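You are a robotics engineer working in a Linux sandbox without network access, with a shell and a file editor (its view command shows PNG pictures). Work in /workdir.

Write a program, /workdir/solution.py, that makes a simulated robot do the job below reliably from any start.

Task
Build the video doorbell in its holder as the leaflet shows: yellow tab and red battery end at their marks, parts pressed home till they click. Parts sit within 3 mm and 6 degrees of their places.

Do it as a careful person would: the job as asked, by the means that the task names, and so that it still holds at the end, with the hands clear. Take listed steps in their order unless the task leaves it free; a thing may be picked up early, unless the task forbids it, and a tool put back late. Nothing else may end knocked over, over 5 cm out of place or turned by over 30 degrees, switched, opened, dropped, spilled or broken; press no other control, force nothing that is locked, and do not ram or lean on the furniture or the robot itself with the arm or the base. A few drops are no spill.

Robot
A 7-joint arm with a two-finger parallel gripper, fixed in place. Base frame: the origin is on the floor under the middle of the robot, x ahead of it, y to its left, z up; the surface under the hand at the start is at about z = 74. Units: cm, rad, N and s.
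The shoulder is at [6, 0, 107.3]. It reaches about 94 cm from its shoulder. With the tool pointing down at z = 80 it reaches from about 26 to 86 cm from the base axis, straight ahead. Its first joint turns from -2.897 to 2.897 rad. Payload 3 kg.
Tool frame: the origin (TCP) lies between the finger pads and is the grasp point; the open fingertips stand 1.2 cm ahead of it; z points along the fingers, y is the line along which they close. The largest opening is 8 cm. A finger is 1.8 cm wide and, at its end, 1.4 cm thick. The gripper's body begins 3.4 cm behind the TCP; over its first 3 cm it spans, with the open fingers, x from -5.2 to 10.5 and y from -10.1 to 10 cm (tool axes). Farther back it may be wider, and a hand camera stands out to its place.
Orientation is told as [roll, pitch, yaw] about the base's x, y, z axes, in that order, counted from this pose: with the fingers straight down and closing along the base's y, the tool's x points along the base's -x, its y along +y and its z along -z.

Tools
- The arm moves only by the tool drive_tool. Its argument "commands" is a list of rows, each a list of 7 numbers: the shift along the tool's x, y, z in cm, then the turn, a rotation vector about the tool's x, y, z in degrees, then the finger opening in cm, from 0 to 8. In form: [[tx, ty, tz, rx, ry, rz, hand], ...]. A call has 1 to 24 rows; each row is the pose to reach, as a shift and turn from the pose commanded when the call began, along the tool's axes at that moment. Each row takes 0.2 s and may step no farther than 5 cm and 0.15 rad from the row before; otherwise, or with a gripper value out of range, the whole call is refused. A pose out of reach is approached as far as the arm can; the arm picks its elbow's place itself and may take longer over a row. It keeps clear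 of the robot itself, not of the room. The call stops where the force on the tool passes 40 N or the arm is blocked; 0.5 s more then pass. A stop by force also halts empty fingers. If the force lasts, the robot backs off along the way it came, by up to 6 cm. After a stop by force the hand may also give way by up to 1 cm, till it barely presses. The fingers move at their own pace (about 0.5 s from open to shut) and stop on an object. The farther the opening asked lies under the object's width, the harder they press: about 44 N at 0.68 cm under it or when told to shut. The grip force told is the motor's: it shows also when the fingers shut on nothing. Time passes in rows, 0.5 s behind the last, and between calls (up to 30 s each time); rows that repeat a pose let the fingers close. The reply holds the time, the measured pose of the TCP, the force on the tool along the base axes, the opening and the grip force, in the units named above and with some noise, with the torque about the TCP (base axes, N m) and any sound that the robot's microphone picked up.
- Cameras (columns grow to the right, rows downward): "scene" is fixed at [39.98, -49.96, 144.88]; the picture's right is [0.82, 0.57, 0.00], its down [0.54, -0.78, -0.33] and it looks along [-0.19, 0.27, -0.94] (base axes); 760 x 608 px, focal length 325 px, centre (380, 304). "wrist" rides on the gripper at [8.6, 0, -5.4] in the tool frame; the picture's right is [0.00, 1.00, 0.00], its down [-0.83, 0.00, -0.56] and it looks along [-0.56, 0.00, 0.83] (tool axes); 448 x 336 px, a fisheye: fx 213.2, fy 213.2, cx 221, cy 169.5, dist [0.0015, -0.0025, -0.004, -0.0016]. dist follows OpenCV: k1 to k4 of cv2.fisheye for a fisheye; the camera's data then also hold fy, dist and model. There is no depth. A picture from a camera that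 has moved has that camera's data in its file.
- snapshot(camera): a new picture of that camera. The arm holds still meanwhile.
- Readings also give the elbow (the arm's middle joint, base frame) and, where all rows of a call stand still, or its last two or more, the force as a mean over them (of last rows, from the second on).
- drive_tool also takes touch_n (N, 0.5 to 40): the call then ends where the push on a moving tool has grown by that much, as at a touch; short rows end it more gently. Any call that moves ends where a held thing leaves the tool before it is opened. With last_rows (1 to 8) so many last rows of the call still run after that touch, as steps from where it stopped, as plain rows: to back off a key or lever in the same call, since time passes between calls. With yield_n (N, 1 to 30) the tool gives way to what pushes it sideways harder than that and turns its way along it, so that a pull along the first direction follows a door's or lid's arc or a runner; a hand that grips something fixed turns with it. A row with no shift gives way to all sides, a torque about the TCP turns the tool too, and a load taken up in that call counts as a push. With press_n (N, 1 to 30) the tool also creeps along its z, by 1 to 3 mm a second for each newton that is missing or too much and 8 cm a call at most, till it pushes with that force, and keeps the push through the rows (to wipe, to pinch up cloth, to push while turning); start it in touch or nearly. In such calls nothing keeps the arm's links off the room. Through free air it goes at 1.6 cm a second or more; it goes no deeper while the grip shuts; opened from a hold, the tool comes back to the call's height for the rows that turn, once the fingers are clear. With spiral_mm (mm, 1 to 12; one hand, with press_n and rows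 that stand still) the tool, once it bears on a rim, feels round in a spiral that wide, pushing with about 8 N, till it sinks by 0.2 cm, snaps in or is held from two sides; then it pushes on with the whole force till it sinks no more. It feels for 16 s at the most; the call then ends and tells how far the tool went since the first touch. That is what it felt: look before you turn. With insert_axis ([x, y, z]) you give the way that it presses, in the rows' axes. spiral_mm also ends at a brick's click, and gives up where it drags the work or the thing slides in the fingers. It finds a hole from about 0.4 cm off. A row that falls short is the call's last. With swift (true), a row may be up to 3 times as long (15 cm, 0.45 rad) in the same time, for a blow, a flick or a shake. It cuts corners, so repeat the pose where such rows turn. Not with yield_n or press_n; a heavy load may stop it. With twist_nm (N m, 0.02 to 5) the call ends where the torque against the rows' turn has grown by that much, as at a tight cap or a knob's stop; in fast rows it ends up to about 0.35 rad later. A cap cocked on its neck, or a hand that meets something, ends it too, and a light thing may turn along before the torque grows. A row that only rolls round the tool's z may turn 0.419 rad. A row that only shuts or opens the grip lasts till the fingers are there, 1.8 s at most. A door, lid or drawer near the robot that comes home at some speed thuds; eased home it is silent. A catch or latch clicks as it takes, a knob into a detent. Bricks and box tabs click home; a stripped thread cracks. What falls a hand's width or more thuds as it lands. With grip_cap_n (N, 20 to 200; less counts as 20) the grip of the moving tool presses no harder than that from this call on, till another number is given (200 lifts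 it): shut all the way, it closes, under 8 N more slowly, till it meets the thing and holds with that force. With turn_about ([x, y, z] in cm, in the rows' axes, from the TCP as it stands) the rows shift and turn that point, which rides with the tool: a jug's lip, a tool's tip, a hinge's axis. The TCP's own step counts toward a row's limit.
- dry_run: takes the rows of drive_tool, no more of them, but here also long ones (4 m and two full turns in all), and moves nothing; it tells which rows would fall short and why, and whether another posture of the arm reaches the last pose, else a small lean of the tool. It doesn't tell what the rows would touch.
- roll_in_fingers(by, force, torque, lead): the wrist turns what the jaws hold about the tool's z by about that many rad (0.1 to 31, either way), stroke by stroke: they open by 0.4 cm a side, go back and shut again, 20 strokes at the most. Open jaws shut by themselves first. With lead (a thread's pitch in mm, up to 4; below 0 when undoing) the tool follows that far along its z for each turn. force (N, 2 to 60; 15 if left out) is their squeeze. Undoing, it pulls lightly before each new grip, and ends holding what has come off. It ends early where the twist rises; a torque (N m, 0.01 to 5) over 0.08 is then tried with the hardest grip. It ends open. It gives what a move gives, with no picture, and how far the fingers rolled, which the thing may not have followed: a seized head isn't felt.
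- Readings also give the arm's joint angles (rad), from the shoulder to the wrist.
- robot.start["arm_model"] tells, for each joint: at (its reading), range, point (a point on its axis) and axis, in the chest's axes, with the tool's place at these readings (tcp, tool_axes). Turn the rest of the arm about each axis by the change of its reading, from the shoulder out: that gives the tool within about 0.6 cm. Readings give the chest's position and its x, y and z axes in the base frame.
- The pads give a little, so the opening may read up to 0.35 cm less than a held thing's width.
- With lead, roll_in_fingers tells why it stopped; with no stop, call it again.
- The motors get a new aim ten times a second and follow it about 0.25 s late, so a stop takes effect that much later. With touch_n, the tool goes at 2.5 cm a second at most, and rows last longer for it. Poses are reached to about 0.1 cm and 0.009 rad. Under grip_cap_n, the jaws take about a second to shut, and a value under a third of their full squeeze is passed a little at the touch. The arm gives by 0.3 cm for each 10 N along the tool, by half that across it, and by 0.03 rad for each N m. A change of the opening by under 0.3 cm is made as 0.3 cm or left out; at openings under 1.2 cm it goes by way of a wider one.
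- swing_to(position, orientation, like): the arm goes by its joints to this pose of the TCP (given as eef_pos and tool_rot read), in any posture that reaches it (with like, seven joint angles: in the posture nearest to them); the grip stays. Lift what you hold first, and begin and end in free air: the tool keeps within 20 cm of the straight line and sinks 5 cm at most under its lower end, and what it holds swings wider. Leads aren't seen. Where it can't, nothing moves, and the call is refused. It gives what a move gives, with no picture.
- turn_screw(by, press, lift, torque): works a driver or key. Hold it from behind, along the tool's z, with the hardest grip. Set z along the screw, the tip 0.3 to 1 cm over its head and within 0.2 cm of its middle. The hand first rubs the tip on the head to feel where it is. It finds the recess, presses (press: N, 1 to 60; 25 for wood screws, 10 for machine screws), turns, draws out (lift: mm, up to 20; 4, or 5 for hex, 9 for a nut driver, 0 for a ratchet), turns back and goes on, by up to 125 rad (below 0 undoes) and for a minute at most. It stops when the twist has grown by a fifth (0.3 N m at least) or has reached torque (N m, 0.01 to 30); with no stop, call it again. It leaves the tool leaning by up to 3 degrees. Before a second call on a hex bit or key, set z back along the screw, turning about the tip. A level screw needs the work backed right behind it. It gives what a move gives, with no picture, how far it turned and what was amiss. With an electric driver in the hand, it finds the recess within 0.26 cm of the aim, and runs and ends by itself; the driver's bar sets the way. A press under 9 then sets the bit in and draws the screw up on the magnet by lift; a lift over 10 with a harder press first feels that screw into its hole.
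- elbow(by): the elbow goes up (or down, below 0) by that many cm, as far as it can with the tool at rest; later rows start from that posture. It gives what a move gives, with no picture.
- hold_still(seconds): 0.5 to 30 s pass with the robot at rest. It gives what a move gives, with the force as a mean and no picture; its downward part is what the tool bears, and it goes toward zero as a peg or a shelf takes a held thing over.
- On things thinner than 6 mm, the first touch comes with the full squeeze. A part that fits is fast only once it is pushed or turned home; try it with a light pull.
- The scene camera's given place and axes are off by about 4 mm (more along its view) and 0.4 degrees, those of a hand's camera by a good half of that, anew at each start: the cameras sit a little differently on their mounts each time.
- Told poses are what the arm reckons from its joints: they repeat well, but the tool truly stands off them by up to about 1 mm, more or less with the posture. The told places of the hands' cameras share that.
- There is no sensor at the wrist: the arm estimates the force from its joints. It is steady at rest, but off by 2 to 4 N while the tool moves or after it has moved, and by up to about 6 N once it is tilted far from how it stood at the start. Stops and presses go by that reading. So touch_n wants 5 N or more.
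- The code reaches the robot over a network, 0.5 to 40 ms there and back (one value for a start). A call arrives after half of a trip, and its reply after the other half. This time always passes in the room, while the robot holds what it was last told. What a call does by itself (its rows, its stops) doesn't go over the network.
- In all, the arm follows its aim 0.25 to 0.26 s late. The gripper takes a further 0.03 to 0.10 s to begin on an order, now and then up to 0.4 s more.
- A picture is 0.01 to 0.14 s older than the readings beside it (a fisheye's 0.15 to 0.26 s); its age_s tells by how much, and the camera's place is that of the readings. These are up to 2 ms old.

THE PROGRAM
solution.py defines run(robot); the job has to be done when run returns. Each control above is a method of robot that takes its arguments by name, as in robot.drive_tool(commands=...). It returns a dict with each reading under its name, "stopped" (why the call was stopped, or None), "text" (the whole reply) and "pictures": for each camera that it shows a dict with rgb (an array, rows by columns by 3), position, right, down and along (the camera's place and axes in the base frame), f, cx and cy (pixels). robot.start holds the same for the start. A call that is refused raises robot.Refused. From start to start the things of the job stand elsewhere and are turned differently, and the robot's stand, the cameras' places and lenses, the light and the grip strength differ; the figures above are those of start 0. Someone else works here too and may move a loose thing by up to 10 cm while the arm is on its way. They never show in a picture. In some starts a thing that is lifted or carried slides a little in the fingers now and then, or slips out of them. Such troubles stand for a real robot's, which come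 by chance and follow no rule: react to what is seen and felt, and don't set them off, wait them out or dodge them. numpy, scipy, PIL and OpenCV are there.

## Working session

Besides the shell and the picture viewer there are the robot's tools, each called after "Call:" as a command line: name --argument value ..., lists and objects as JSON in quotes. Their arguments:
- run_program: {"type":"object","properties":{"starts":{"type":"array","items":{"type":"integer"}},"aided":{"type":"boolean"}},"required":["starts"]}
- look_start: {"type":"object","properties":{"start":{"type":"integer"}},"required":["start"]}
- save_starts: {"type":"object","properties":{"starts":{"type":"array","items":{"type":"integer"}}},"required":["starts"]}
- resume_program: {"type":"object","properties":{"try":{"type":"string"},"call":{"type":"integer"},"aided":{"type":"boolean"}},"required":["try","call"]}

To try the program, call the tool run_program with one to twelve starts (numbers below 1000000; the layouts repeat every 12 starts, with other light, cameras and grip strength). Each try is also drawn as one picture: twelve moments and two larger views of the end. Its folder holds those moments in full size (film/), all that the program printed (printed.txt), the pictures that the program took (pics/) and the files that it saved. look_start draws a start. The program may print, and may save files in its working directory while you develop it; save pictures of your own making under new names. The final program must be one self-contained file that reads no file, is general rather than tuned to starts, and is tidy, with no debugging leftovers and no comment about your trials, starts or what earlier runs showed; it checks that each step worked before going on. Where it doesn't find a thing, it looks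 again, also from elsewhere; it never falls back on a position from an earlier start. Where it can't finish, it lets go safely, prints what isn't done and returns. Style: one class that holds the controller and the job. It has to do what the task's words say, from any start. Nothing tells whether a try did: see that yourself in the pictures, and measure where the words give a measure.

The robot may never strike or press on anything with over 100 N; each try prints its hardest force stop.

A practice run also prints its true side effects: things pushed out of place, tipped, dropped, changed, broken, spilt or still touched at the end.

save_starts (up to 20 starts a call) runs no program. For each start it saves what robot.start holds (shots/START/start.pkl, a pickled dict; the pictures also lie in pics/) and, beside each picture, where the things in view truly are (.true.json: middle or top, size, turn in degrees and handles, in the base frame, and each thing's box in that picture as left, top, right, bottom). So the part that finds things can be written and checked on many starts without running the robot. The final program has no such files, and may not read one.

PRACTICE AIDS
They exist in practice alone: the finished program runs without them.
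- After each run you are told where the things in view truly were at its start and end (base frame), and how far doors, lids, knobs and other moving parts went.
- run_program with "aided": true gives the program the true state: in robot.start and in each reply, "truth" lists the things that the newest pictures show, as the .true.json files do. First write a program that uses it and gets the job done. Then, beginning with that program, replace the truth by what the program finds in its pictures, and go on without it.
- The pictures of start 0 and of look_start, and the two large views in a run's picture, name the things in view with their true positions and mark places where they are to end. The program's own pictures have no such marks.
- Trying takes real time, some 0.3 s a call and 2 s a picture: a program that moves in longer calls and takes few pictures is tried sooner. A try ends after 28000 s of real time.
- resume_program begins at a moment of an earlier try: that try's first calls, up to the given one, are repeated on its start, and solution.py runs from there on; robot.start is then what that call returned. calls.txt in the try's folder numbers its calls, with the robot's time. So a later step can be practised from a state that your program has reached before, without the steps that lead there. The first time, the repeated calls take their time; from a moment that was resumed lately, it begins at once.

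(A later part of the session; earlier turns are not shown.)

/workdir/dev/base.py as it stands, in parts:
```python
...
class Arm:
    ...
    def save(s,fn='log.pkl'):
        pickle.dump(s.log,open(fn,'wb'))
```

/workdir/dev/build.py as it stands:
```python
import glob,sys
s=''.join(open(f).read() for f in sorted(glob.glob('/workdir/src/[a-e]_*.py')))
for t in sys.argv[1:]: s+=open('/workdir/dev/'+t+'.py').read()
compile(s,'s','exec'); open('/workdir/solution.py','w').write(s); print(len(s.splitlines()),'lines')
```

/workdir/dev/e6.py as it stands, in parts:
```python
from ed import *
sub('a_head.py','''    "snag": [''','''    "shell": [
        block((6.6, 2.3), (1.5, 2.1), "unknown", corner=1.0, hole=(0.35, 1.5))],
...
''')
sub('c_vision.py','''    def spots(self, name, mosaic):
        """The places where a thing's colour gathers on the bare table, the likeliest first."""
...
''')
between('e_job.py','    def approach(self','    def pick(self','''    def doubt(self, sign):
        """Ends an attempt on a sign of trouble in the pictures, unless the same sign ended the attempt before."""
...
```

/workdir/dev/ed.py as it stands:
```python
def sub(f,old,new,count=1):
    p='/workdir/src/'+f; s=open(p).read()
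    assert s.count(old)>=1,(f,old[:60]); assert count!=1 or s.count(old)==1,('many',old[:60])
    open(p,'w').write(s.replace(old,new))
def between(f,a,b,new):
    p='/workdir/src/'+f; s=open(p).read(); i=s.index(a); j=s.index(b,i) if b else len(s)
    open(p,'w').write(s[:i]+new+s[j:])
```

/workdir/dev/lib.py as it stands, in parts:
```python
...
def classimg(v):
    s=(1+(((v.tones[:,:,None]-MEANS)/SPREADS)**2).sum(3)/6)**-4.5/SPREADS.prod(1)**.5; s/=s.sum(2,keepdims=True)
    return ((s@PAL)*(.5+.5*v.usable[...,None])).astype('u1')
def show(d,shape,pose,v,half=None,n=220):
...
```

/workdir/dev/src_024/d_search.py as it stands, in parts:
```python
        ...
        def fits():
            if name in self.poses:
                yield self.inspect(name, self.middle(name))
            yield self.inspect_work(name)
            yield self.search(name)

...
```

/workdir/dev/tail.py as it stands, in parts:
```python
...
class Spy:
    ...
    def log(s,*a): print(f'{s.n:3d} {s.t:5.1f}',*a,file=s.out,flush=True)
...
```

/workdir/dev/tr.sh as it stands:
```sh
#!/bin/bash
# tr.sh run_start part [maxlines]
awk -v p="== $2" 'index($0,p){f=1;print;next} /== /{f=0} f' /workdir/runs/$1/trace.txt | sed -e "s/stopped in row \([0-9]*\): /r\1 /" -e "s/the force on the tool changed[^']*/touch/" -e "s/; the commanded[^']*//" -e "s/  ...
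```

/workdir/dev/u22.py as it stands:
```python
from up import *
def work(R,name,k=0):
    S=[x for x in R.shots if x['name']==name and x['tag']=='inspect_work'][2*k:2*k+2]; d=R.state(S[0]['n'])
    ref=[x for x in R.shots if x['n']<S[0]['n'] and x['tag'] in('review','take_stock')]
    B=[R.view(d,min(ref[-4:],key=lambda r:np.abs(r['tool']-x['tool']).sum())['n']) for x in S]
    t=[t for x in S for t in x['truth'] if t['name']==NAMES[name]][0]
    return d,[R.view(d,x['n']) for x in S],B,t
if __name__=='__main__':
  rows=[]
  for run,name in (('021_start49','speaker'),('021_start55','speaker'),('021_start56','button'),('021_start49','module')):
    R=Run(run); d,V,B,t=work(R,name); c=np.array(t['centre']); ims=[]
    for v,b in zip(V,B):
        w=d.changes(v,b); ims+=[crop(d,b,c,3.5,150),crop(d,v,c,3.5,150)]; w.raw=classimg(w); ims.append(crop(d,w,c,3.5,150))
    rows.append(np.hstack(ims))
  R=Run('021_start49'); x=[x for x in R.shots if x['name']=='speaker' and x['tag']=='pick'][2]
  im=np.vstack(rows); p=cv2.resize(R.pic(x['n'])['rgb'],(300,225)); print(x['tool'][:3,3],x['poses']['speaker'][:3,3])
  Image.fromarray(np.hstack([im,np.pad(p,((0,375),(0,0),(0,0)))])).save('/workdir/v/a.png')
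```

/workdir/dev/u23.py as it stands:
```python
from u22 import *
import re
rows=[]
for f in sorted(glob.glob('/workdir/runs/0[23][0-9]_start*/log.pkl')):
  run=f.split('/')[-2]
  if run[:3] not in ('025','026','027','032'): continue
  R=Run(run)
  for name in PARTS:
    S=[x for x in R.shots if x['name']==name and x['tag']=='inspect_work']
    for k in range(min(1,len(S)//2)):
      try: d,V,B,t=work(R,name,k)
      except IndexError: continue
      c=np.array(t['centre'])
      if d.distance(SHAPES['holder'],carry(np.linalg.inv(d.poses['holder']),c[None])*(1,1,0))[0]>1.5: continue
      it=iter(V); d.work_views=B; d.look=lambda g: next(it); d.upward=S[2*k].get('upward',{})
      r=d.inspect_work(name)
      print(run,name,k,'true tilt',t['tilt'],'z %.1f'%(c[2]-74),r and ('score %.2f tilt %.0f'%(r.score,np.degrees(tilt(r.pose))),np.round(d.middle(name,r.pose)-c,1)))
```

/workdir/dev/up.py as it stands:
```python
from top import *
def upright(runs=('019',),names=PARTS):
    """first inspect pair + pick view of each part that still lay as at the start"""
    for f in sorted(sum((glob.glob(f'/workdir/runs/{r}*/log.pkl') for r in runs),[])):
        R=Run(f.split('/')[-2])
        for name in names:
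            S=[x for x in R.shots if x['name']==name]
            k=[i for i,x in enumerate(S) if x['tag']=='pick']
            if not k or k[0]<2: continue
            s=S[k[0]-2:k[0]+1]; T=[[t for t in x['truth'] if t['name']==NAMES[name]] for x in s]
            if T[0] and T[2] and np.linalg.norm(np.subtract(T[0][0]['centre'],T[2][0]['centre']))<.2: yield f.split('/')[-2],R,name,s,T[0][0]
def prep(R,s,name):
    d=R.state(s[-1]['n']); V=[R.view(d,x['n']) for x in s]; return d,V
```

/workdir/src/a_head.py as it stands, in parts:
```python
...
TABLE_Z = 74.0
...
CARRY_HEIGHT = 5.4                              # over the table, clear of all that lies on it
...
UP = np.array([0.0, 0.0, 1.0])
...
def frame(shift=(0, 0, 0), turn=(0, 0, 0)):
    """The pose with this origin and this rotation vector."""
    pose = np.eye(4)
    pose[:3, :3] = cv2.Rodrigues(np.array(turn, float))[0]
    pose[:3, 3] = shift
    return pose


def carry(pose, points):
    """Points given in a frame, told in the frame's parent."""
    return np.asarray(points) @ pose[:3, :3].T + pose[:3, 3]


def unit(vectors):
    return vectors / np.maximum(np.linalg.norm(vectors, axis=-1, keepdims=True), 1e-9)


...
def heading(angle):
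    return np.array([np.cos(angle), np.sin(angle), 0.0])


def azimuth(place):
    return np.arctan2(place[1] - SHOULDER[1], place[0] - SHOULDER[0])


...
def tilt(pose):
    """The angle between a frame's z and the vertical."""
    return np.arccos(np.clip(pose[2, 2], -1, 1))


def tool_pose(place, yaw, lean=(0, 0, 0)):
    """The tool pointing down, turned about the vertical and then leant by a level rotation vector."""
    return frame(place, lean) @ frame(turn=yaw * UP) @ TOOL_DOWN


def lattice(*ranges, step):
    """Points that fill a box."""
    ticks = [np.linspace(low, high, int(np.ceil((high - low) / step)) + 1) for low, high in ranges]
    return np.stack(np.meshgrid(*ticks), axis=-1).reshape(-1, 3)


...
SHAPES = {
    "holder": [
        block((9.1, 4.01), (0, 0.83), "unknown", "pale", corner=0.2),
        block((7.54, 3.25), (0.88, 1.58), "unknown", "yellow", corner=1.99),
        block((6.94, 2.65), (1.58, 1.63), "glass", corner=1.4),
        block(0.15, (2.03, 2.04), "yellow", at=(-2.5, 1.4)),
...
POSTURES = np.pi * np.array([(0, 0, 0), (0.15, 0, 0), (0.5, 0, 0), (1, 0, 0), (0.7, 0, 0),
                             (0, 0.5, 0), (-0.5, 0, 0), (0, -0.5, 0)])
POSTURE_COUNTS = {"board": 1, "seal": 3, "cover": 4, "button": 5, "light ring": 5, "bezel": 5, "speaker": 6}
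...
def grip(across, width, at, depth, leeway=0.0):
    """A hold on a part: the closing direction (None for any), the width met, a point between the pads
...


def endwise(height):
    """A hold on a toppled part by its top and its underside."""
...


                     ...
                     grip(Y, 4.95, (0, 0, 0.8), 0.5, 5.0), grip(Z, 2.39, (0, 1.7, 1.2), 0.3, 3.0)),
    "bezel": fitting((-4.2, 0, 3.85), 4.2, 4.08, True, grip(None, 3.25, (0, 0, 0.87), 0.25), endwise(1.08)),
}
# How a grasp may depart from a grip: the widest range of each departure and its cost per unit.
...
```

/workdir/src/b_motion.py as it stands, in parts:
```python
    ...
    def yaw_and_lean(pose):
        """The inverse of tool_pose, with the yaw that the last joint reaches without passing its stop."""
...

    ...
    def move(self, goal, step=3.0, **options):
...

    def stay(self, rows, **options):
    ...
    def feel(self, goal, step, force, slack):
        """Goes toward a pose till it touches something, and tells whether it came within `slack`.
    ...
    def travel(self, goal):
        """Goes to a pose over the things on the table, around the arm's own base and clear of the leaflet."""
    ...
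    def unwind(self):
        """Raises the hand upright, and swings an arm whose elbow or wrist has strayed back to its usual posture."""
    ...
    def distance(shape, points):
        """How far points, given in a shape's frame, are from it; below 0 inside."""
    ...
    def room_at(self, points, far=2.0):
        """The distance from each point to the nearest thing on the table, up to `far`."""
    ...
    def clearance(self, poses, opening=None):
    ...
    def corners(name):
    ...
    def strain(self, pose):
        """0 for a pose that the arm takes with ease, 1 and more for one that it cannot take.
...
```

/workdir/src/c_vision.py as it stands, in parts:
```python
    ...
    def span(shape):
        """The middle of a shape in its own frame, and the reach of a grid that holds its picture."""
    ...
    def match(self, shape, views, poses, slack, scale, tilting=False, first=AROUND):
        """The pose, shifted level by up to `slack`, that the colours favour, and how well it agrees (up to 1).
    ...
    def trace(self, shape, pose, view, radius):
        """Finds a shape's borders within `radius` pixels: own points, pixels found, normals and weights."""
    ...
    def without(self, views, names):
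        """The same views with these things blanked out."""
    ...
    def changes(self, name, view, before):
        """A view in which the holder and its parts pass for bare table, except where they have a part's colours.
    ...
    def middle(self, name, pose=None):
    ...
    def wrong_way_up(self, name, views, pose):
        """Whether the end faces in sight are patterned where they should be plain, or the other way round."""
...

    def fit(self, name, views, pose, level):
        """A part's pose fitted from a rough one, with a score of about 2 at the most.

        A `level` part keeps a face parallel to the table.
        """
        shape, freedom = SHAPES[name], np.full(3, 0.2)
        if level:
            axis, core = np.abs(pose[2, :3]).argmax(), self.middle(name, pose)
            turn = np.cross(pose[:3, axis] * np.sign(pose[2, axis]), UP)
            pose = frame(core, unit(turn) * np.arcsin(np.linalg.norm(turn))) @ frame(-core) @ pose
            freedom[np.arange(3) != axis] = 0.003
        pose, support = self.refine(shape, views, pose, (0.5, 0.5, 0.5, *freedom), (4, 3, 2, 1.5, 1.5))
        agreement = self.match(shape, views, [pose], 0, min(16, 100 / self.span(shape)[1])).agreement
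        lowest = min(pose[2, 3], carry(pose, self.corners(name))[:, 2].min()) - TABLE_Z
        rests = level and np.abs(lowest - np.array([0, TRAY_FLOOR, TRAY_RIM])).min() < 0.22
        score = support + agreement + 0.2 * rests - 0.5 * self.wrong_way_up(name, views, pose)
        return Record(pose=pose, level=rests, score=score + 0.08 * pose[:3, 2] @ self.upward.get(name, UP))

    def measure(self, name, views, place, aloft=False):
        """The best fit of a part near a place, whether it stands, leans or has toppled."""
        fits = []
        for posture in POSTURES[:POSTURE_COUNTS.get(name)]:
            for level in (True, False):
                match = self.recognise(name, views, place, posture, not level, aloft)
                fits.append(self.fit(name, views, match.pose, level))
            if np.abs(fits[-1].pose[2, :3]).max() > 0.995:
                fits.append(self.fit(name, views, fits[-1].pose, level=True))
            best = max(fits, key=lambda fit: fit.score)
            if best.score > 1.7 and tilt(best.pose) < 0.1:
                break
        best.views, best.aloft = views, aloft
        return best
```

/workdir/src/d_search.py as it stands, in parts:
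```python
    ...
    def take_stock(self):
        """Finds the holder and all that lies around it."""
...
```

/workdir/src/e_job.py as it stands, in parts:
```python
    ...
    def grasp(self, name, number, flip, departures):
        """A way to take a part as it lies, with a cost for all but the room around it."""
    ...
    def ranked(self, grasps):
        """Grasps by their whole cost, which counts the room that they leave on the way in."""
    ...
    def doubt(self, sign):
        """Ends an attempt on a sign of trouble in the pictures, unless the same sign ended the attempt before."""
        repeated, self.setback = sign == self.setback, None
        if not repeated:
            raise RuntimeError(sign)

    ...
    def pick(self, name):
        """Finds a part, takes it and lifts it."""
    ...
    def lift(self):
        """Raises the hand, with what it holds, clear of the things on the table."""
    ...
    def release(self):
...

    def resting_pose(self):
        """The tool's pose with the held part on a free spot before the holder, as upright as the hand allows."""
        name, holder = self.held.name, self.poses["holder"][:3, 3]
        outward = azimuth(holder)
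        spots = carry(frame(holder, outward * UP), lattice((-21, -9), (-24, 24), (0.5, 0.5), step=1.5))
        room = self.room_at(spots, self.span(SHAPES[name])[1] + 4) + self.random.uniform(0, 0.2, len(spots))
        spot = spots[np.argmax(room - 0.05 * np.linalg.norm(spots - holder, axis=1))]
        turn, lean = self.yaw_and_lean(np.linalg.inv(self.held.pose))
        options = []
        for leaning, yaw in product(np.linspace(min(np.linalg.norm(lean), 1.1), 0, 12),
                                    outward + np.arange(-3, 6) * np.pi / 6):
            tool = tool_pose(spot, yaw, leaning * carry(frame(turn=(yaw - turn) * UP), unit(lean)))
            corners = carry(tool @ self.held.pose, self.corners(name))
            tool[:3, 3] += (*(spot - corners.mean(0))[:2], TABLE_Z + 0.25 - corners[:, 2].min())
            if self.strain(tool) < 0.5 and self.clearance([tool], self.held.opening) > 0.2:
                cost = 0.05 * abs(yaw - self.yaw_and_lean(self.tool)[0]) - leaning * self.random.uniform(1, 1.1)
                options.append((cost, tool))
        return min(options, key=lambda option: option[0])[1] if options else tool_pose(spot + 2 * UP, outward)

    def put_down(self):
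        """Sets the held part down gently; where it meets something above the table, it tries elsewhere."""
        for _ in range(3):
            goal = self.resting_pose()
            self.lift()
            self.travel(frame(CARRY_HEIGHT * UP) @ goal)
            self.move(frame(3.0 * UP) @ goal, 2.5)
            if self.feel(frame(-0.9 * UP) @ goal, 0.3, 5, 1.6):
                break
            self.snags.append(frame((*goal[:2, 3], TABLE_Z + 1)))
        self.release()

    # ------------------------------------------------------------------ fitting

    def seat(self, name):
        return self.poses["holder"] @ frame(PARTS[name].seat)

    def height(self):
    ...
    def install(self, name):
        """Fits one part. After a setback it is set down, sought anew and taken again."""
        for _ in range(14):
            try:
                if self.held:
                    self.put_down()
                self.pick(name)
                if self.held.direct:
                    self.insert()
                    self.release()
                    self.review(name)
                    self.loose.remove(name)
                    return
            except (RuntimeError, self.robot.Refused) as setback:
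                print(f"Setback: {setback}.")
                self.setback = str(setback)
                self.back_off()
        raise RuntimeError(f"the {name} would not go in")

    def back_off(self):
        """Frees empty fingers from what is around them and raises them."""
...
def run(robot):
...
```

```bash
cd /workdir/dev; export OMP_NUM_THREADS=1 OPENBLAS_NUM_THREADS=1; cp /tmp/new.txt /tmp/old.txt; python - <<'E'
from ed import *
sub('c_vision.py','''    def fit(self, name, views, pose, level):''','''    def sunk(self, name, pose):
        """How deep a part in this pose would lie in the parts that are fitted."""
        points = carry(pose, self.corners(name))
        return max([0, *(-self.distance(SHAPES[other], carry(np.linalg.inv(self.seat(other)), points)).min() - 0.15
                         for other in PARTS if other not in self.loose)])

    def fit(self, name, views, pose, level):''')
sub('c_vision.py','''        score = support + agreement + 0.2 * rests - 0.5 * self.wrong_way_up(name, views, pose)
''','''        score = support + agreement + 0.2 * rests - 0.5 * self.wrong_way_up(name, views, pose) - self.sunk(name, pose)
''')
sub('c_vision.py','''        fits = []
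        for posture in POSTURES[:POSTURE_COUNTS.get(name)]:''','''        fits = []
        if aloft:
            perched = self.match(SHAPES[name], views, [frame(0.3 * UP) @ self.seat(name)], 1.5, 10)
            fits.append(self.fit(name, views, perched.pose, level=False))
        for posture in POSTURES[:POSTURE_COUNTS.get(name)]:''')
s=open('u23.py').read()
s=s.replace("for f in sorted(glob.glob('/workdir/runs/0[23][0-9]_start*/log.pkl')):","for f in sorted(glob.glob('/workdir/runs/0[23][0-9]_start*/log.pkl')):")
s=s.replace("  if run[:3] not in ('025','026','027','032'): continue","  if run[:3] not in sys.argv[1:]: continue")
open('u23.py','w').write(s)
E
python u23.py 025 026 027 > /tmp/n1.txt 2>&1 & python u23.py 032 > /tmp/n2.txt 2>&1; wait; cat /tmp/n1.txt /tmp/n2.txt > /tmp/new.txt; paste <(sed -e 's/_start/ /' -e 's/true tilt//' /tmp/old.txt | tr -d "()',[]" | sed 's/array//; s/  */ /g') <(sed 's/.* z [0-9.]* //' /tmp/new.txt | tr -d "()',[]" | sed 's/array//; s/  */ /g') | awk -F'\t' '{a=$1; sub(/.* z [0-9.]* /,"",a); if (a!=$2) print}'
```

```text
025 97 module 0 0 z 2.9 score 1.35 tilt 0 0.2 0.1 -0.1	score 1.33 tilt 0 0.2 0.1 -0.1
027 108 cover 0 38 z 3.0 score 1.20 tilt 109 -1. 0.6 -0.3	score 1.12 tilt 10 -0.3 0.3 -0.7
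027 110 bezel 0 0 z 4.7 score 1.20 tilt 22 0.2 0.2 -0.5	score 1.37 tilt 0 0. 0. -0.1
027 111 bezel 0 0 z 4.7 score 1.03 tilt 84 -0.2 1. -0.8	score 1.16 tilt 12 -0.2 -0.1 -0.1
027 114 bezel 0 0 z 4.7 score 1.14 tilt 0 0.2 0.8 -2.4	score 1.40 tilt 1 -0.1 -0.1 -0. 
032 105 bezel 0 11 z 4.7 score 1.03 tilt 40 0.5 0.2 -1.3	score 1.18 tilt 10 0. 0.1 -0.1
032 112 bezel 0 0 z 4.7 score 1.20 tilt 44 0.2 -0. -0.3	score 0.80 tilt 0 0.4 0.5 -0.7
032 97 module 0 0 z 3.1 score 1.10 tilt 8 0.2 0. -0.2	score 1.21 tilt 4 0.1 -0. -0. 
```

```bash
cd /workdir/dev; export OMP_NUM_THREADS=1 OPENBLAS_NUM_THREADS=1; cat > u39.py <<'E'
from u22 import *
R=Run('032_start112'); name='bezel'; d,V,B,t=work(R,name,0); c=np.array(t['centre']); print(carry(np.linalg.inv(d.seat(name)),c).round(1))
W=d.without([d.changes(name,v,b) for v,b in zip(V,B)],{'leaflet'})
for slack in (1.5,3):
  for til in (False,True):
    m=d.match(SHAPES[name],W,[frame(.3*UP)@d.seat(name)],slack,10,til); f=d.fit(name,W,m.pose,False); print(slack,til,(d.middle(name,m.pose)-c).round(1),'%.2f'%f.score,(d.middle(name,f.pose)-c).round(1),np.degrees(tilt(f.pose)).round(),d.sunk(name,f.pose))
p=frame(c-[0,0,.54]); f=d.fit(name,W,p,False); print('true','%.2f'%f.score,(d.middle(name,f.pose)-c).round(1))
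ims=[show(d,SHAPES[name],p,v,4,250) for v in V]
for v,w in zip(V,W): v.raw=classimg(w); ims.append(show(d,SHAPES[name],p,v,4,250))
Image.fromarray(np.hstack(ims)).save('/workdir/v/a.png')
E
python u39.py
```

```text
[2.7 2.1 0.9]
1.5 False [-0.7  1.2 -0. ] 0.56 [-0.6  1.   0.1] 3.0 0
1.5 True [-0.6  1.2 -0.8] 0.11 [-0.6  1.2 -0.8] 8.0 0.4235795032257438
3 False [-0.1 -0.  -0. ] 1.55 [ 0.  -0.  -0.1] 0.0 0
3 True [-0.1 -0.1 -0. ] 1.55 [ 0.  -0.  -0.1] 0.0 0
true 1.56 [ 0.  -0.  -0.1]
```

View /workdir/v/a.png

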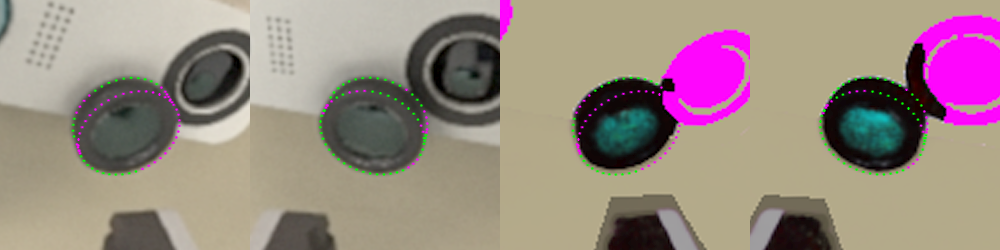

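```bash
cd /workdir/dev; export OMP_NUM_THREADS=1 OPENBLAS_NUM_THREADS=1; cp /tmp/new.txt /tmp/old.txt; python - <<'E'
from ed import *
sub('c_vision.py','self.seat(name)], 1.5, 10)','self.seat(name)], 4, 8)')
E
python u23.py 025 026 027 > /tmp/n1.txt 2>&1 & python u23.py 032 > /tmp/n2.txt 2>&1; wait; cat /tmp/n1.txt /tmp/n2.txt > /tmp/new.txt; paste <(sed -e 's/_start/ /' -e 's/true tilt//' /tmp/old.txt | tr -d "()',[]" | sed 's/array//; s/  */ /g') <(sed 's/.* z [0-9.]* //' /tmp/new.txt | tr -d "()',[]" | sed 's/array//; s/  */ /g') | awk -F'\t' '{a=$1; sub(/.* z [0-9.]* /,"",a); if (a!=$2) print}'; python build.py tail stress
```

```text
025 103 board 0 0 z 2.8 score 1.43 tilt 0 0. -0.1 0.1	score 1.44 tilt 0 0. -0.1 0.1
027 108 bezel 0 0 z 4.7 score 1.21 tilt 0 0.1 -0.1 0. 	score 1.21 tilt 6 0.1 -0.1 0. 
027 110 bezel 0 0 z 4.7 score 1.37 tilt 0 0. 0. -0.1	score 1.41 tilt 0 0. 0.1 -0.1
027 111 bezel 0 0 z 4.7 score 1.16 tilt 12 -0.2 -0.1 -0.1	score 1.56 tilt 1 -0.1 -0. -0.1
027 114 bezel 0 0 z 4.7 score 1.40 tilt 1 -0.1 -0.1 -0. 	score 1.36 tilt 1 -0.1 -0.1 -0. 
032 105 bezel 0 11 z 4.7 score 1.18 tilt 10 0. 0.1 -0.1	score 1.13 tilt 12 0. 0.1 -0.1
032 112 bezel 0 0 z 4.7 score 0.80 tilt 0 0.4 0.5 -0.7	score 1.55 tilt 0 0. -0. -0.1
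032 97 module 0 0 z 3.1 score 1.21 tilt 4 0.1 -0. -0. 	score 1.20 tilt 5 0.1 -0. -0. 
1501 lines
```

Call:
run_program --starts '[118,105,107,110,114,103]' --aided true

```text
start 118: the program ran to its end; ended at 749 s after 435 calls; force stops 0; side effects: none; picture: runs/033_start118/film.png
truly, at the start (base frame, cm): doorbell board middle [18.4, 55.1, 75.6], turned 160.0 degrees; speaker middle [39.2, 51.1, 74.8], turned 170.0 degrees; light ring middle [37.8, 41.7, 75.2], turned -76.0 degrees; lens seal middle [46.8, 31.9, 74.8], turned -21.0 degrees; doorbell module middle [51.8, 61.2, 75.0], turned 158.0 degrees; battery middle [24.7, 82.9, 74.8], turned 83.0 degrees; bell button middle [55.0, 47.0, 74.9], turned -171.0 degrees; doorbell cover middle [69.9, 32.9, 76.0], turned -48.0 degrees; lens bezel middle [31.3, 52.8, 75.3], turned -8.0 degrees; doorbell shell middle [47.9, 45.1, 75.4], turned -45.0 degrees; kit tray middle [68.2, 29.5, 74.8], turned -45.0 degrees; kit tray middle [30.6, 62.4, 74.8], turned -45.0 degrees
truly, at the end (base frame, cm): light ring middle [51.0, 42.1, 76.9], turned -75.0 degrees; bell button middle [50.9, 42.1, 77.3], turned -99.0 degrees; doorbell cover middle [47.9, 45.1, 76.9], turned -45.0 degrees; lens bezel middle [45.0, 48.1, 78.4], turned -21.0 degrees; doorbell shell middle [47.9, 45.1, 75.4], turned -45.0 degrees; leaflet middle [72.8, 59.6, 87.3], turned -47.0 degrees; kit tray middle [68.2, 29.5, 74.8], turned -45.0 degrees; kit tray middle [30.6, 62.4, 74.8], turned -45.0 degrees
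Setback: dropped.
Setback: dropped.
Setback: dropped.
Setback: dropped.
The doorbell is built.

start 105: the program ran to its end; ended at 1259 s after 699 calls; force stops 0; side effects: none; picture: runs/033_start105/film.png
truly, at the start (base frame, cm): doorbell board middle [54.9, 21.2, 76.4], turned -142.0 degrees; speaker middle [66.9, 34.5, 75.6], turned 118.0 degrees; light ring middle [82.7, -19.3, 75.2], turned -83.0 degrees; lens seal middle [51.0, -6.7, 74.8], turned 133.0 degrees; doorbell module middle [49.8, 11.8, 75.0], turned -129.0 degrees; battery middle [63.3, 40.2, 75.6], turned -43.0 degrees; bell button middle [59.5, -7.3, 75.3], turned -70.0 degrees; doorbell cover middle [54.6, -25.2, 76.0], turned -38.0 degrees; lens bezel middle [72.0, 8.6, 74.5], turned -177.0 degrees; kit tray middle [63.1, 30.9, 74.8], turned -104.0 degrees
truly, at the end (base frame, cm): light ring middle [60.8, -1.2, 76.9], turned -37.0 degrees; bell button middle [60.8, -1.3, 77.3], turned 177.0 degrees; doorbell cover middle [60.8, 2.9, 76.9], turned -90.0 degrees; lens bezel middle [60.8, 7.1, 78.4], turned 159.0 degrees; doorbell shell middle [60.8, 2.9, 75.4], turned -90.0 degrees; leaflet middle [88.4, 13.7, 87.3], turned -91.0 degrees; kit tray middle [57.2, -24.3, 74.8], turned -71.0 degrees; kit tray middle [62.9, 30.8, 74.8], turned -104.0 degrees
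Setback: dropped.
Setback: the battery is not where it was.
Setback: the speaker slipped out of the fingers.
Setback: dropped.
Setback: dropped.
Setback: the button did not go home.
Setback: dropped.
Setback: dropped.
Setback: the seal is not in sight.
Setback: the seal is not in sight.
Setback: the seal is not in sight.
Setback: the seal is not where it was.
Setback: the seal slipped out of the fingers.
Setback: the seal slipped out of the fingers.
Setback: dropped.
The doorbell is built.

start 107: the program ran to its end; ended at 1474 s after 760 calls; force stops 0; side effects: none; picture: runs/033_start107/film.png
truly, at the start (base frame, cm): doorbell board middle [46.2, 33.7, 74.7], turned 129.0 degrees; speaker middle [63.0, 47.4, 74.8], turned 158.0 degrees; light ring middle [75.7, 27.0, 75.2], turned -69.0 degrees; lens seal middle [64.6, 41.4, 74.8], turned -33.0 degrees; doorbell module middle [55.4, 52.1, 75.0], turned -166.0 degrees; battery middle [33.7, 50.3, 75.6], turned -55.0 degrees; bell button middle [56.1, 28.1, 74.9], turned -119.0 degrees; doorbell cover middle [70.4, 20.6, 76.0], turned 157.0 degrees; lens bezel middle [14.4, 49.6, 74.5], turned 59.0 degrees; kit tray middle [66.8, 19.3, 74.8], turned -43.0 degrees
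truly, at the end (base frame, cm): light ring middle [54.4, 38.6, 76.9], turned 37.0 degrees; lens seal middle [48.4, 44.5, 76.9], turned -172.0 degrees; doorbell module middle [48.5, 44.6, 76.7], turned -44.0 degrees; bell button middle [54.4, 38.6, 77.3], turned 56.0 degrees; doorbell cover middle [51.5, 41.6, 76.9], turned -45.0 degrees; lens bezel middle [43.4, 31.5, 74.6], turned 105.0 degrees; doorbell shell middle [51.5, 41.6, 75.4], turned -45.0 degrees; kit tray middle [34.2, 58.9, 74.8], turned -45.0 degrees; kit tray middle [66.9, 19.3, 74.8], turned -43.0 degrees; leaflet middle [72.7, 59.0, 87.3], turned -42.0 degrees
Setback: dropped.
Setback: the button is not where it was.
Setback: the button is not where it was.
Setback: the fingers did not close on the button as planned.
Setback: the button is not where it was.
Setback: a finger met something beside the light ring.
Setback: dropped.
Setback: the bezel slipped out of the fingers.
Setback: dropped.
Setback: the bezel slipped out of the fingers.
Setback: the bezel slipped out of the fingers.
Stopped: the bezel would not go in. Not fitted: bezel.

start 110: the program ran to its end; ended at 859 s after 408 calls; force stops 0; side effects: none; picture: runs/033_start110/film.png
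truly, at the start (base frame, cm): doorbell board middle [60.7, 27.6, 74.7], turned 6.0 degrees; speaker middle [76.4, -3.0, 74.8], turned -131.0 degrees; light ring middle [68.4, -24.9, 75.2], turned 160.0 degrees; lens seal middle [75.5, -8.2, 74.8], turned -121.0 degrees; doorbell module middle [77.7, -20.0, 75.0], turned -105.0 degrees; battery middle [51.8, 10.4, 74.8], turned -19.0 degrees; bell button middle [57.8, -41.7, 75.7], turned 152.0 degrees; doorbell cover middle [54.1, -12.7, 75.2], turned 113.0 degrees; lens bezel middle [38.6, 9.7, 74.5], turned -150.0 degrees; kit tray middle [52.5, -36.1, 74.8], turned -98.0 degrees; doorbell shell middle [65.8, -12.0, 75.4], turned -90.0 degrees
truly, at the end (base frame, cm): light ring middle [65.9, -16.3, 76.9], turned -104.0 degrees; bell button middle [65.9, -16.2, 77.3], turned -109.0 degrees; doorbell cover middle [65.8, -12.0, 76.9], turned -90.0 degrees; lens bezel middle [65.8, -7.8, 78.4], turned -15.0 degrees; doorbell shell middle [65.8, -12.0, 75.4], turned -90.0 degrees; leaflet middle [91.8, -8.3, 87.3], turned -90.0 degrees; kit tray middle [65.8, 12.7, 74.8], turned -90.0 degrees; kit tray middle [52.5, -36.1, 74.8], turned -98.0 degrees
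Setback: dropped.
Setback: dropped.
Setback: the bezel is not where it was.
The doorbell is built.

start 114: the program ran to its end; ended at 1128 s after 556 calls; force stops 0; side effects: none; picture: runs/033_start114/film.png
truly, at the start (base frame, cm): doorbell board middle [49.6, 53.0, 75.2], turned -13.0 degrees; speaker middle [22.1, 47.5, 74.8], turned 33.0 degrees; light ring middle [64.9, 3.6, 75.2], turned 142.0 degrees; lens seal middle [61.4, 49.0, 74.8], turned -149.0 degrees; doorbell module middle [34.3, 63.2, 75.8], turned 162.0 degrees; battery middle [21.1, 70.1, 75.6], turned 67.0 degrees; bell button middle [74.5, 25.4, 75.7], turned 150.0 degrees; doorbell cover middle [63.7, 23.0, 76.0], turned 120.0 degrees; lens bezel middle [40.7, 35.7, 74.5], turned 140.0 degrees; kit tray middle [63.7, 27.5, 74.8], turned -48.0 degrees
truly, at the end (base frame, cm): light ring middle [51.0, 42.1, 76.9], turned -150.0 degrees; bell button middle [50.9, 42.1, 77.3], turned 19.0 degrees; doorbell cover middle [47.9, 45.1, 76.9], turned -45.0 degrees; lens bezel middle [45.0, 48.1, 78.4], turned -148.0 degrees; doorbell shell middle [47.9, 45.1, 75.4], turned -45.0 degrees; leaflet middle [62.3, 68.4, 87.3], turned -48.0 degrees; kit tray middle [27.4, 66.2, 74.8], turned -43.0 degrees; kit tray middle [63.7, 27.6, 74.8], turned -48.0 degrees
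Setback: dropped.
Setback: dropped.
Setback: dropped.
Setback: dropped.
Setback: dropped.
Setback: a finger met something beside the light ring.
Setback: a finger met something beside the light ring.
Setback: there is no room to take the light ring.
Setback: dropped.
Setback: dropped.
The doorbell is built.

start 103: the program ran to its end; ended at 1093 s after 562 calls; force stops 0; side effects: none; picture: runs/033_start103/film.png
truly, at the start (base frame, cm): doorbell board middle [21.8, 48.4, 76.4], turned 81.0 degrees; speaker middle [49.7, 57.4, 74.8], turned 119.0 degrees; light ring middle [76.5, 20.6, 76.0], turned 90.0 degrees; lens seal middle [36.5, 34.5, 74.8], turned -52.0 degrees; doorbell module middle [53.6, 51.1, 75.0], turned 57.0 degrees; battery middle [11.3, 65.4, 74.8], turned 116.0 degrees; bell button middle [40.8, 39.7, 74.9], turned -153.0 degrees; doorbell cover middle [61.3, 18.6, 76.0], turned 156.0 degrees; lens bezel middle [41.3, 66.3, 74.5], turned 179.0 degrees; doorbell shell middle [47.9, 45.1, 75.4], turned -45.0 degrees; kit tray middle [27.6, 56.8, 74.8], turned -49.0 degrees
truly, at the end (base frame, cm): light ring middle [50.9, 42.1, 76.9], turned 32.0 degrees; bell button middle [50.9, 42.1, 77.3], turned 42.0 degrees; doorbell cover middle [47.9, 45.1, 76.9], turned -45.0 degrees; lens bezel middle [44.9, 48.1, 78.4], turned 124.0 degrees; doorbell shell middle [47.9, 45.1, 75.4], turned -45.0 degrees; leaflet middle [64.4, 68.5, 87.3], turned -44.0 degrees; kit tray middle [27.6, 56.8, 74.8], turned -49.0 degrees; kit tray middle [67.0, 22.7, 74.8], turned -15.0 degrees
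Setback: dropped.
Setback: dropped.
Setback: dropped.
Setback: the fingers did not close on the button as planned.
Setback: the button is not where it was.
Setback: dropped.
Setback: dropped.
Setback: the fingers did not close on the seal as planned.
Setback: dropped.
The doorbell is built.
```

```bash
cd /workdir/dev; export OMP_NUM_THREADS=1; python sm.py 033
```

```text
033_start103 1093.1s boa:Dv!X WnD mod:Dv!X WDDp bat:Dp spe:D but:Dv!X <90>?n!close <90>n!moved <90>nD(0.74)p lig:Dv!X w<90>nD sea:Dv!X w<90>n!close <90>nD cov:Dp bez:Dv!X WDDp
033_start105 1259.0s boa:Ds mod:Dp bat:Dv!X <37>n!moved <37>nDp spe:??#D!slip Dv!X <90>nD but:Dv!X <90>Dpp!home <90>nDp lig:Dv!X <90>nD sea:Dv!X w?!sight w?!sight w?!sight w<90>n!moved <90>?#n!slip <180>D!slip D cov:Dp bez:Dv!X WDDp
033_start107 1474.5s boa:D mod:nDp bat:nDp spe:nD but:Dv!X <90>n!moved <90>n<90>n!moved <90>wD!close <90>n!moved <90>w<90><90>n<90>nD(0.87)p lig:w??D!snag D sea:Dv!X w<90>nD cov:Dp bez:D!slip Dv!X <180>n<160>n<180>n!slip <180>n<180>n<180>n<180>n<180>n<180>?#n!slip <180>n<180>n
033_start110 859.5s boa:nD mod:Dv!X <126>W<126>n<122>wnDp bat:Dp spe:nD but:Dp lig:Ds sea:D cov:Dp bez:Dv!X n!moved WDDp
033_start114 1128.5s boa:nDv!X WDD mod:Dv!X <90>wnDp bat:Dv!X WDDp spe:D but:Dv!X <90>nDp lig:Dv!X <90>??n!snag <90>??n!snag <90>?!room <90>nD sea:Dv!X W<42>nD cov:Dv!X Dp bez:Dp
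033_start118 749.4s boa:Dv!X WDD mod:Dp bat:nDp spe:nD but:Dp lig:Dv!X W<88>nD sea:Dv!X D cov:Dp bez:Dv!X WDDp
```

```bash
cd /workdir/dev; bash tr.sh 033_start107 bezel 200 | grep " pick dir\|put_down tilt" | sed -e 's/\[err.*true tilt/[t/' -e 's/^[0-9]* [0-9.]* //' | tail -n +3 | head -14| cut -c1-120; echo; grep -h -A3 "pick direct False.*true tilt 1[5-8]" ../runs/0{25,26,27,32,33}*/trace.txt >/dev/null; for f in ../runs/0{25,26,27,32,33}*/trace.txt; do awk '/==/{n=$4} /pick direct False/ && /true tilt 1[5-8][0-9]/{match($0,/lean [0-9]* pitch [0-9]*/); a=substr($0,RSTART,RLENGTH); w=1} /put_down tilt/ && w==1{b=$5; w=2} /inspect .*true tilt/ && w==2{match($0,/true tilt [0-9]*/); print n,a,"set",b,"->",substr($0,RSTART+10,RLENGTH-10); w=0}' $f; done | sort | awk '{printf "%s %s/%s>%s; ", substr($1,1,3),$5,$7,$9}'; echo; bash tr.sh 033_start105 seal 200 | grep -v elbow | sed -n 5,12p | cut -c1-120;  bash tr.sh 033_start105 seal 200 | grep "inspect.*score" | head -3
```

```text
pick direct False cost 24.2 lean 4 pitch 176 strain 0.0 room 0.30 kind 0 [t 180] o 3.22
put_down tilt 153 lowest -0.05
pick direct False cost 22.8 lean 34 pitch 146 strain 0.0 room 0.18 kind 0 [t 160] o 3.24
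put_down tilt 123 lowest 0.08
pick direct False cost 24.5 lean 23 pitch 157 strain 0.0 room 0.15 kind 0 [t 180] o 3.28
pick direct False cost 24.2 lean 18 pitch 162 strain 0.0 room 0.23 kind 0 [t 180] o 3.26
put_down tilt 139 lowest -0.05
pick direct False cost 24.3 lean 3 pitch 177 strain 0.0 room 0.30 kind 0 [t 180] o 3.22
put_down tilt 137 lowest 0.02
pick direct False cost 24.3 lean 4 pitch 176 strain 0.0 room 0.30 kind 0 [t 180] o 3.3
put_down tilt 137 lowest -0.18
pick direct False cost 23.9 lean 6 pitch 174 strain 0.0 room 0.30 kind 0 [t 180] o 3.24
put_down tilt 134 lowest 0.04
pick direct False cost 22.7 lean 39 pitch 141 strain 0.0 room 0.15 kind 0 [t 180] o 3.24

bat 179/151>180; bat 178/132>180; bat 154/106>90; bat 150/120>180; bat 143/113>90; bat 140/112>90; bat 135/105>90; bez 180/180>180; bez 179/162>163; bez 179/162>180; bez 162/139>180; bez 154/100>90; bez 151/128>180; bez 177/137>180; bez 146/123>180; bez 141/118>180; bez 176/137>180; bez 176/153>160; bez 174/134>180; but 148/118>180; but 155/126>180; but 105/54>90; but 132/102>90; but 135/107>90; but 121/91>90; but 167/12>0; cov 155/92>180; cov 140/77>180; cov 134/70>0; cov 131/68>0; lig 146/122>90; lig 132/108>90; sea 2/0>175; sea 10/0>180; spe 180/125>90; spe 180/180>180; spe 180/180>180; spe 160/111>90; spe 149/125>90; 
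407 821.4 !! insert dropped
413 829.2 inspect [63.7 7. ] None
417 834.1 inspect_work None
442 869.7 inspect [77.1 -0.5] None
446 873.0 inspect [75.7 -1. ] None
446 873.0 pick o 8.0
446 873.0 !! pick the seal is not in sight
452 880.4 inspect [77.1 -0.5] None
398 806.7 inspect [50.9 -6.7] score 1.74 level True z 0.10 tilt 0 [err -0.0 -0.0 0.1 y0 true tilt 0]
550 1008.9 inspect [75.7 -0.7] score 0.95 level True z 1.66 tilt 90 [err 0.5 -1.9 0.2 y0 true tilt 90]
558 1032.0 inspect [77.6 -2.6] score 1.76 level True z 1.60 tilt 90 [err 0.0 -0.0 0.1 y0 true tilt 90]grep: ../runs/026*/trace.txt: No such file or directory
awk: fatal: cannot open file `../runs/026*/trace.txt' for reading: No such file or directory
```

```bash
cd /workdir/dev; export OMP_NUM_THREADS=1 OPENBLAS_NUM_THREADS=1; python - <<'E'
from ed import *
sub('a_head.py','''grip(None, 3.25, (0, 0, 0.87), 0.25), endwise(1.08)),''','''grip(None, 3.25, (0, 0, 0.87), 0.25),
                     grip(None, 3.25, (0, 0, 0.45), 0.2), endwise(1.08)),''')
between('e_job.py','    def resting_pose(self)','    # ------------------------------------------------------------------ fitting','''    def resting_pose(self):
        """Where the tool heads to leave the held part on a free spot before the holder, as upright as may be.

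        A part that is upside down may be let go just over the table, where the hand can lean farther.
        """
        name, holder = self.held.name, self.poses["holder"][:3, 3]
        outward = azimuth(holder)
        spots = carry(frame(holder, outward * UP), lattice((-21, -9), (-24, 24), (0.5, 0.5), step=1.5))
        room = self.room_at(spots, self.span(SHAPES[name])[1] + 4) + self.random.uniform(0, 0.2, len(spots))
        spot = spots[np.argmax(room - 0.05 * np.linalg.norm(spots - holder, axis=1))]
        turn, lean = self.yaw_and_lean(np.linalg.inv(self.held.pose))
        askew, options = np.linalg.norm(lean), []
        for leaning, yaw, fall in product(np.linspace(min(askew, 1.1), 0, 12), outward + np.arange(-3, 6) * np.pi / 6,
                                          range(4 if askew > 2.1 else 1)):
            tool = tool_pose(spot, yaw, leaning * carry(frame(turn=(yaw - turn) * UP), unit(lean)))
            corners = carry(tool @ self.held.pose, self.corners(name))
            tool[:3, 3] += (*(spot - corners.mean(0))[:2], TABLE_Z + 0.25 + fall - corners[:, 2].min())
            if self.strain(tool) < 0.5 and self.clearance([tool], self.held.opening) > 0.2:
                effort = abs(yaw - self.yaw_and_lean(self.tool)[0]) + fall
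                goal = tool if fall else frame(-0.9 * UP) @ tool
                options.append((0.05 * effort - leaning * self.random.uniform(1, 1.1), goal))
        return min(options, key=lambda option: option[0])[1] if options else tool_pose(spot + UP, outward)

    def put_down(self):
        """Sets the held part down gently; where it meets something above the table, it tries elsewhere."""
        for _ in range(3):
            goal = self.resting_pose()
            self.lift()
            self.travel(frame((CARRY_HEIGHT + 0.9) * UP) @ goal)
            self.move(frame(3.9 * UP) @ goal, 2.5)
            if self.feel(goal, 0.3, 5, 1.6):
                break
            self.snags.append(frame((*goal[:2, 3], TABLE_Z + 1)))
        self.release()

''')
sub('e_job.py','for _ in range(14):','for _ in range(20):')
E
cat > turn.py <<'E'

class Turn(Dev):
    """turns small parts over on purpose and takes them again"""
    force=False
    def plan_grasp(s,name):
        if not s.force: return super().plan_grasp(name)
        G=[s.grasp(name,0,f,np.r_[t,p,0,0,0,a,0,.5,0]) for f in (0,np.pi) for t in np.arange(12)*np.pi/6 for p in (.3,-.3,.2,-.2) for a in (-.3,0,.3)]
        def camera_low(g): return g.tool[2,0]<0
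        G=[g for g in G if camera_low(g)]
        for g in G: g.cost-=12*abs(g.departures[1])
        s.plan='forced'; return s.ranked(G)[0]
    def get(s,name):
        for _ in range(9):
            try:
                if s.held: s.put_down()
                s.pick(name)
                if s.held.direct: return True
            except (RuntimeError, s.robot.Refused) as e:
                s.setback=str(e); s.back_off()
        s.log('GAVE UP')
        if s.held: s.put_down()
    def build(s):
        s.take_stock(); rng=np.random.default_rng(int(s.robot.start['pictures']['wrist']['rgb'].astype(int).sum()))
        for name in ('bezel','bezel','bezel','bezel','bezel'):
            s.name=name; s.log('==',name)
            try:
                s.force=True; s.pick(name); s.force=False
                h=s.poses['holder'][:3,3]; out=azimuth(h); p=s.resting_pose()[:3,3]; p[2]=TABLE_Z+11
                opts=[tool_pose(p,out+y,sg*1.5*heading(out+y+np.pi/2)) for y in np.arange(-3,6)*np.pi/6 for sg in (1,-1)]
                g=min([o for o in opts if o[2,0]>0],key=lambda o:s.strain(o)+abs(o[:3,2]@heading(out)-.4))
                s.travel(g); s.move(frame(-3*UP)@g); s.log(' DROP tilt %.0f'%np.degrees(tilt(g@s.held.pose)))
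                s.hand=6.; s.held=None; s.stay(6); s.poses[name]=frame((*s.tool[:2,3],TABLE_Z)); s.unwind()
            except (RuntimeError, s.robot.Refused) as e:
                s.force=False; s.setback=str(e); s.back_off()
            if s.get(name): s.put_down()
def run(robot):
    d=Turn(robot); t=time.time()
    try: d.build()
    except Exception: print(traceback.format_exc()[-700:])
    d.log('end',round(time.time()-t),'s real',round(time.process_time()),'cpu')
    pickle.dump((d.shots,d.spy.calls),open('log.pkl','wb'))
E
cat > seq.sh <<'E'
for f in /workdir/runs/$1*/trace.txt; do echo "-- $f" | cut -d/ -f4; awk '/==/{printf "\n%s:",$4} /DROP/{printf " DROP%s",$5} /GAVE/{printf " GAVEUP"} /swing/{printf " swing"} /!!/{printf " !%s_%s",$7,$8} /pick direct/{match($0,/pitch [0-9]*/); printf " %s%s",($5=="True"?"D":"n"),substr($0,RSTART+6,RLENGTH-6)} /put_down tilt/{if($5>3)printf "/%s@%.1f",$5,$7} /inspect .*true tilt/{match($0,/true tilt [0-9]*/); t=substr($0,RSTART+10,RLENGTH-10); printf " <%s=%s>",t,$(NF-9)}' $f; echo; done
E
python build.py tail turn
```

```text
1528 lines
```

Call:
run_program --starts '[3,4,6,11]' --aided true

```text
start 3: the program ran to its end; ended at 182 s after 125 calls; force stops 0; side effects: bell bezel is still touched; picture: runs/034_start3/film.png
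truly, at the start (base frame, cm): doorbell board middle [19.9, 70.0, 76.0], turned -141.0 degrees; speaker middle [38.7, 76.5, 74.8], turned 131.0 degrees; light ring middle [68.2, 20.6, 76.0], turned -154.0 degrees; lens seal middle [43.3, 35.9, 74.8], turned 38.0 degrees; doorbell module middle [37.2, 41.5, 75.0], turned 138.0 degrees; battery middle [55.9, 60.8, 74.8], turned -66.0 degrees; bell button middle [34.0, 44.7, 74.9], turned -133.0 degrees; doorbell cover middle [68.5, 32.5, 76.0], turned -68.0 degrees; lens bezel middle [17.3, 40.0, 74.5], turned -162.0 degrees; kit tray middle [65.8, 29.9, 74.8], turned -65.0 degrees
truly, at the end (base frame, cm): doorbell board middle [19.9, 70.0, 76.0], turned -141.0 degrees; speaker middle [38.7, 76.5, 74.8], turned 131.0 degrees; lens seal middle [43.3, 35.9, 74.8], turned 38.0 degrees; doorbell module middle [37.2, 41.5, 75.0], turned 138.0 degrees; battery middle [55.9, 60.8, 74.8], turned -66.0 degrees; bell button middle [34.0, 44.7, 74.9], turned -133.0 degrees; doorbell cover middle [68.5, 32.5, 76.0], turned -68.0 degrees; lens bezel middle [30.8, 34.7, 83.0], turned -99.0 degrees; doorbell shell middle [44.4, 48.6, 75.4], turned -45.0 degrees; kit tray middle [27.1, 66.0, 74.8], turned -45.0 degrees; kit tray middle [65.8, 29.9, 74.8], turned -65.0 degrees
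e)).tolist(),
                   ~~~~~~~~~~~~~~~~~~~^^^^^^^^^^^^^^^^^^^^^^^^^^^^^^^^^^^^^^^^^^^^^^^^^^^^
                                       orientation=[0, 0, angle], like=[angle, 0, 0, 2.2, 0, 1, 0])
                                       ^^^^^^^^^^^^^^^^^^^^^^^^^^^^^^^^^^^^^^^^^^^^^^^^^^^^^^^^^^^^
  File "solution.py", line 1406, in swing_to
    s.log('   swing'); return s.know(s.r.swing_to(**k))
                                     ~~~~~~~~~~~~^^^^^
           ~~~~~~~~~~~~^^
Refused: it found no way there; nothing moved

start 4: the program ran to its end; ended at 411 s after 251 calls; force stops 0; side effects: none; picture: runs/034_start4/film.png
truly, at the start (base frame, cm): doorbell board middle [72.8, 50.5, 76.4], turned 174.0 degrees; speaker middle [62.2, 18.7, 74.8], turned -48.0 degrees; light ring middle [84.7, -17.1, 75.2], turned -129.0 degrees; lens seal middle [47.7, -20.3, 74.8], turned -66.0 degrees; doorbell module middle [82.8, 13.4, 75.0], turned 44.0 degrees; battery middle [65.0, 34.9, 75.6], turned -96.0 degrees; bell button middle [79.6, 18.0, 74.9], turned 9.0 degrees; doorbell cover middle [74.2, -11.8, 76.0], turned -93.0 degrees; lens bezel middle [60.3, 23.6, 74.5], turned 168.0 degrees; doorbell shell middle [70.8, 13.0, 75.4], turned -90.0 degrees; kit tray middle [70.5, -13.0, 74.8], turned -90.0 degrees
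truly, at the end (base frame, cm): doorbell board middle [72.8, 50.5, 76.4], turned 174.0 degrees; speaker middle [62.2, 18.7, 74.8], turned -48.0 degrees; light ring middle [84.7, -17.1, 75.2], turned -129.0 degrees; lens seal middle [47.7, -20.3, 74.8], turned -66.0 degrees; doorbell module middle [82.8, 13.4, 75.0], turned 44.0 degrees; battery middle [65.0, 34.9, 75.6], turned -96.0 degrees; bell button middle [79.6, 18.0, 74.9], turned 9.0 degrees; doorbell cover middle [74.2, -11.8, 76.0], turned -93.0 degrees; lens bezel middle [59.1, 10.6, 74.5], turned 65.0 degrees; doorbell shell middle [70.8, 13.0, 75.4], turned -90.0 degrees; kit tray middle [70.5, -13.0, 74.8], turned -90.0 degrees; kit tray middle [64.6, 40.7, 74.8], turned -89.0 degrees; leaflet middle [99.2, 10.2, 87.3], turned -87.0 degrees

start 6: the program ran to its end; ended at 410 s after 253 calls; force stops 0; side effects: none; picture: runs/034_start6/film.png
truly, at the start (base frame, cm): doorbell board middle [49.6, 53.0, 75.2], turned -13.0 degrees; speaker middle [22.1, 47.5, 74.8], turned 33.0 degrees; light ring middle [64.9, 3.6, 75.2], turned 142.0 degrees; lens seal middle [61.4, 49.0, 74.8], turned -149.0 degrees; doorbell module middle [34.3, 63.2, 75.8], turned 162.0 degrees; battery middle [21.1, 70.1, 75.6], turned 67.0 degrees; bell button middle [74.5, 25.4, 75.7], turned 150.0 degrees; doorbell cover middle [63.7, 23.0, 76.0], turned 120.0 degrees; lens bezel middle [40.7, 35.7, 74.5], turned 140.0 degrees; kit tray middle [63.7, 27.5, 74.8], turned -48.0 degrees
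truly, at the end (base frame, cm): doorbell board middle [49.6, 53.0, 75.2], turned -13.0 degrees; speaker middle [22.1, 47.5, 74.8], turned 33.0 degrees; light ring middle [64.9, 3.6, 75.2], turned 142.0 degrees; lens seal middle [61.4, 49.0, 74.8], turned -149.0 degrees; doorbell module middle [34.3, 63.2, 75.8], turned 162.0 degrees; battery middle [21.1, 70.1, 75.6], turned 67.0 degrees; bell button middle [74.5, 25.4, 75.7], turned 150.0 degrees; doorbell cover middle [63.7, 23.0, 76.0], turned 120.0 degrees; lens bezel middle [38.6, 37.4, 74.5], turned 168.0 degrees; doorbell shell middle [47.9, 45.1, 75.4], turned -45.0 degrees; kit tray middle [63.7, 27.5, 74.8], turned -48.0 degrees; kit tray middle [27.4, 66.2, 74.8], turned -43.0 degrees; leaflet middle [62.3, 68.4, 87.3], turned -48.0 degrees

start 11: the program ran to its end; ended at 545 s after 301 calls; force stops 0; side effects: none; picture: runs/034_start11/film.png
truly, at the start (base frame, cm): doorbell board middle [46.2, 33.7, 74.7], turned 129.0 degrees; speaker middle [63.0, 47.4, 74.8], turned 158.0 degrees; light ring middle [75.7, 27.0, 75.2], turned -69.0 degrees; lens seal middle [64.6, 41.4, 74.8], turned -33.0 degrees; doorbell module middle [55.4, 52.1, 75.0], turned -166.0 degrees; battery middle [33.7, 50.3, 75.6], turned -55.0 degrees; bell button middle [56.1, 28.1, 74.9], turned -119.0 degrees; doorbell cover middle [70.4, 20.6, 76.0], turned 157.0 degrees; lens bezel middle [14.4, 49.6, 74.5], turned 59.0 degrees; doorbell shell middle [51.5, 41.6, 75.4], turned -45.0 degrees; kit tray middle [66.8, 19.3, 74.8], turned -43.0 degrees
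truly, at the end (base frame, cm): doorbell board middle [46.2, 33.7, 74.7], turned 129.0 degrees; speaker middle [63.0, 47.4, 74.8], turned 158.0 degrees; light ring middle [75.7, 27.0, 75.2], turned -69.0 degrees; lens seal middle [64.6, 41.4, 74.8], turned -33.0 degrees; doorbell module middle [55.4, 52.1, 75.0], turned -166.0 degrees; battery middle [33.7, 50.3, 75.6], turned -55.0 degrees; bell button middle [56.1, 28.1, 74.9], turned -119.0 degrees; doorbell cover middle [70.4, 20.6, 76.0], turned 157.0 degrees; lens bezel middle [34.1, 31.8, 74.5], turned 109.0 degrees; doorbell shell middle [51.5, 41.6, 75.4], turned -45.0 degrees; kit tray middle [34.2, 58.9, 74.8], turned -45.0 degrees; kit tray middle [66.8, 19.3, 74.8], turned -43.0 degrees
```

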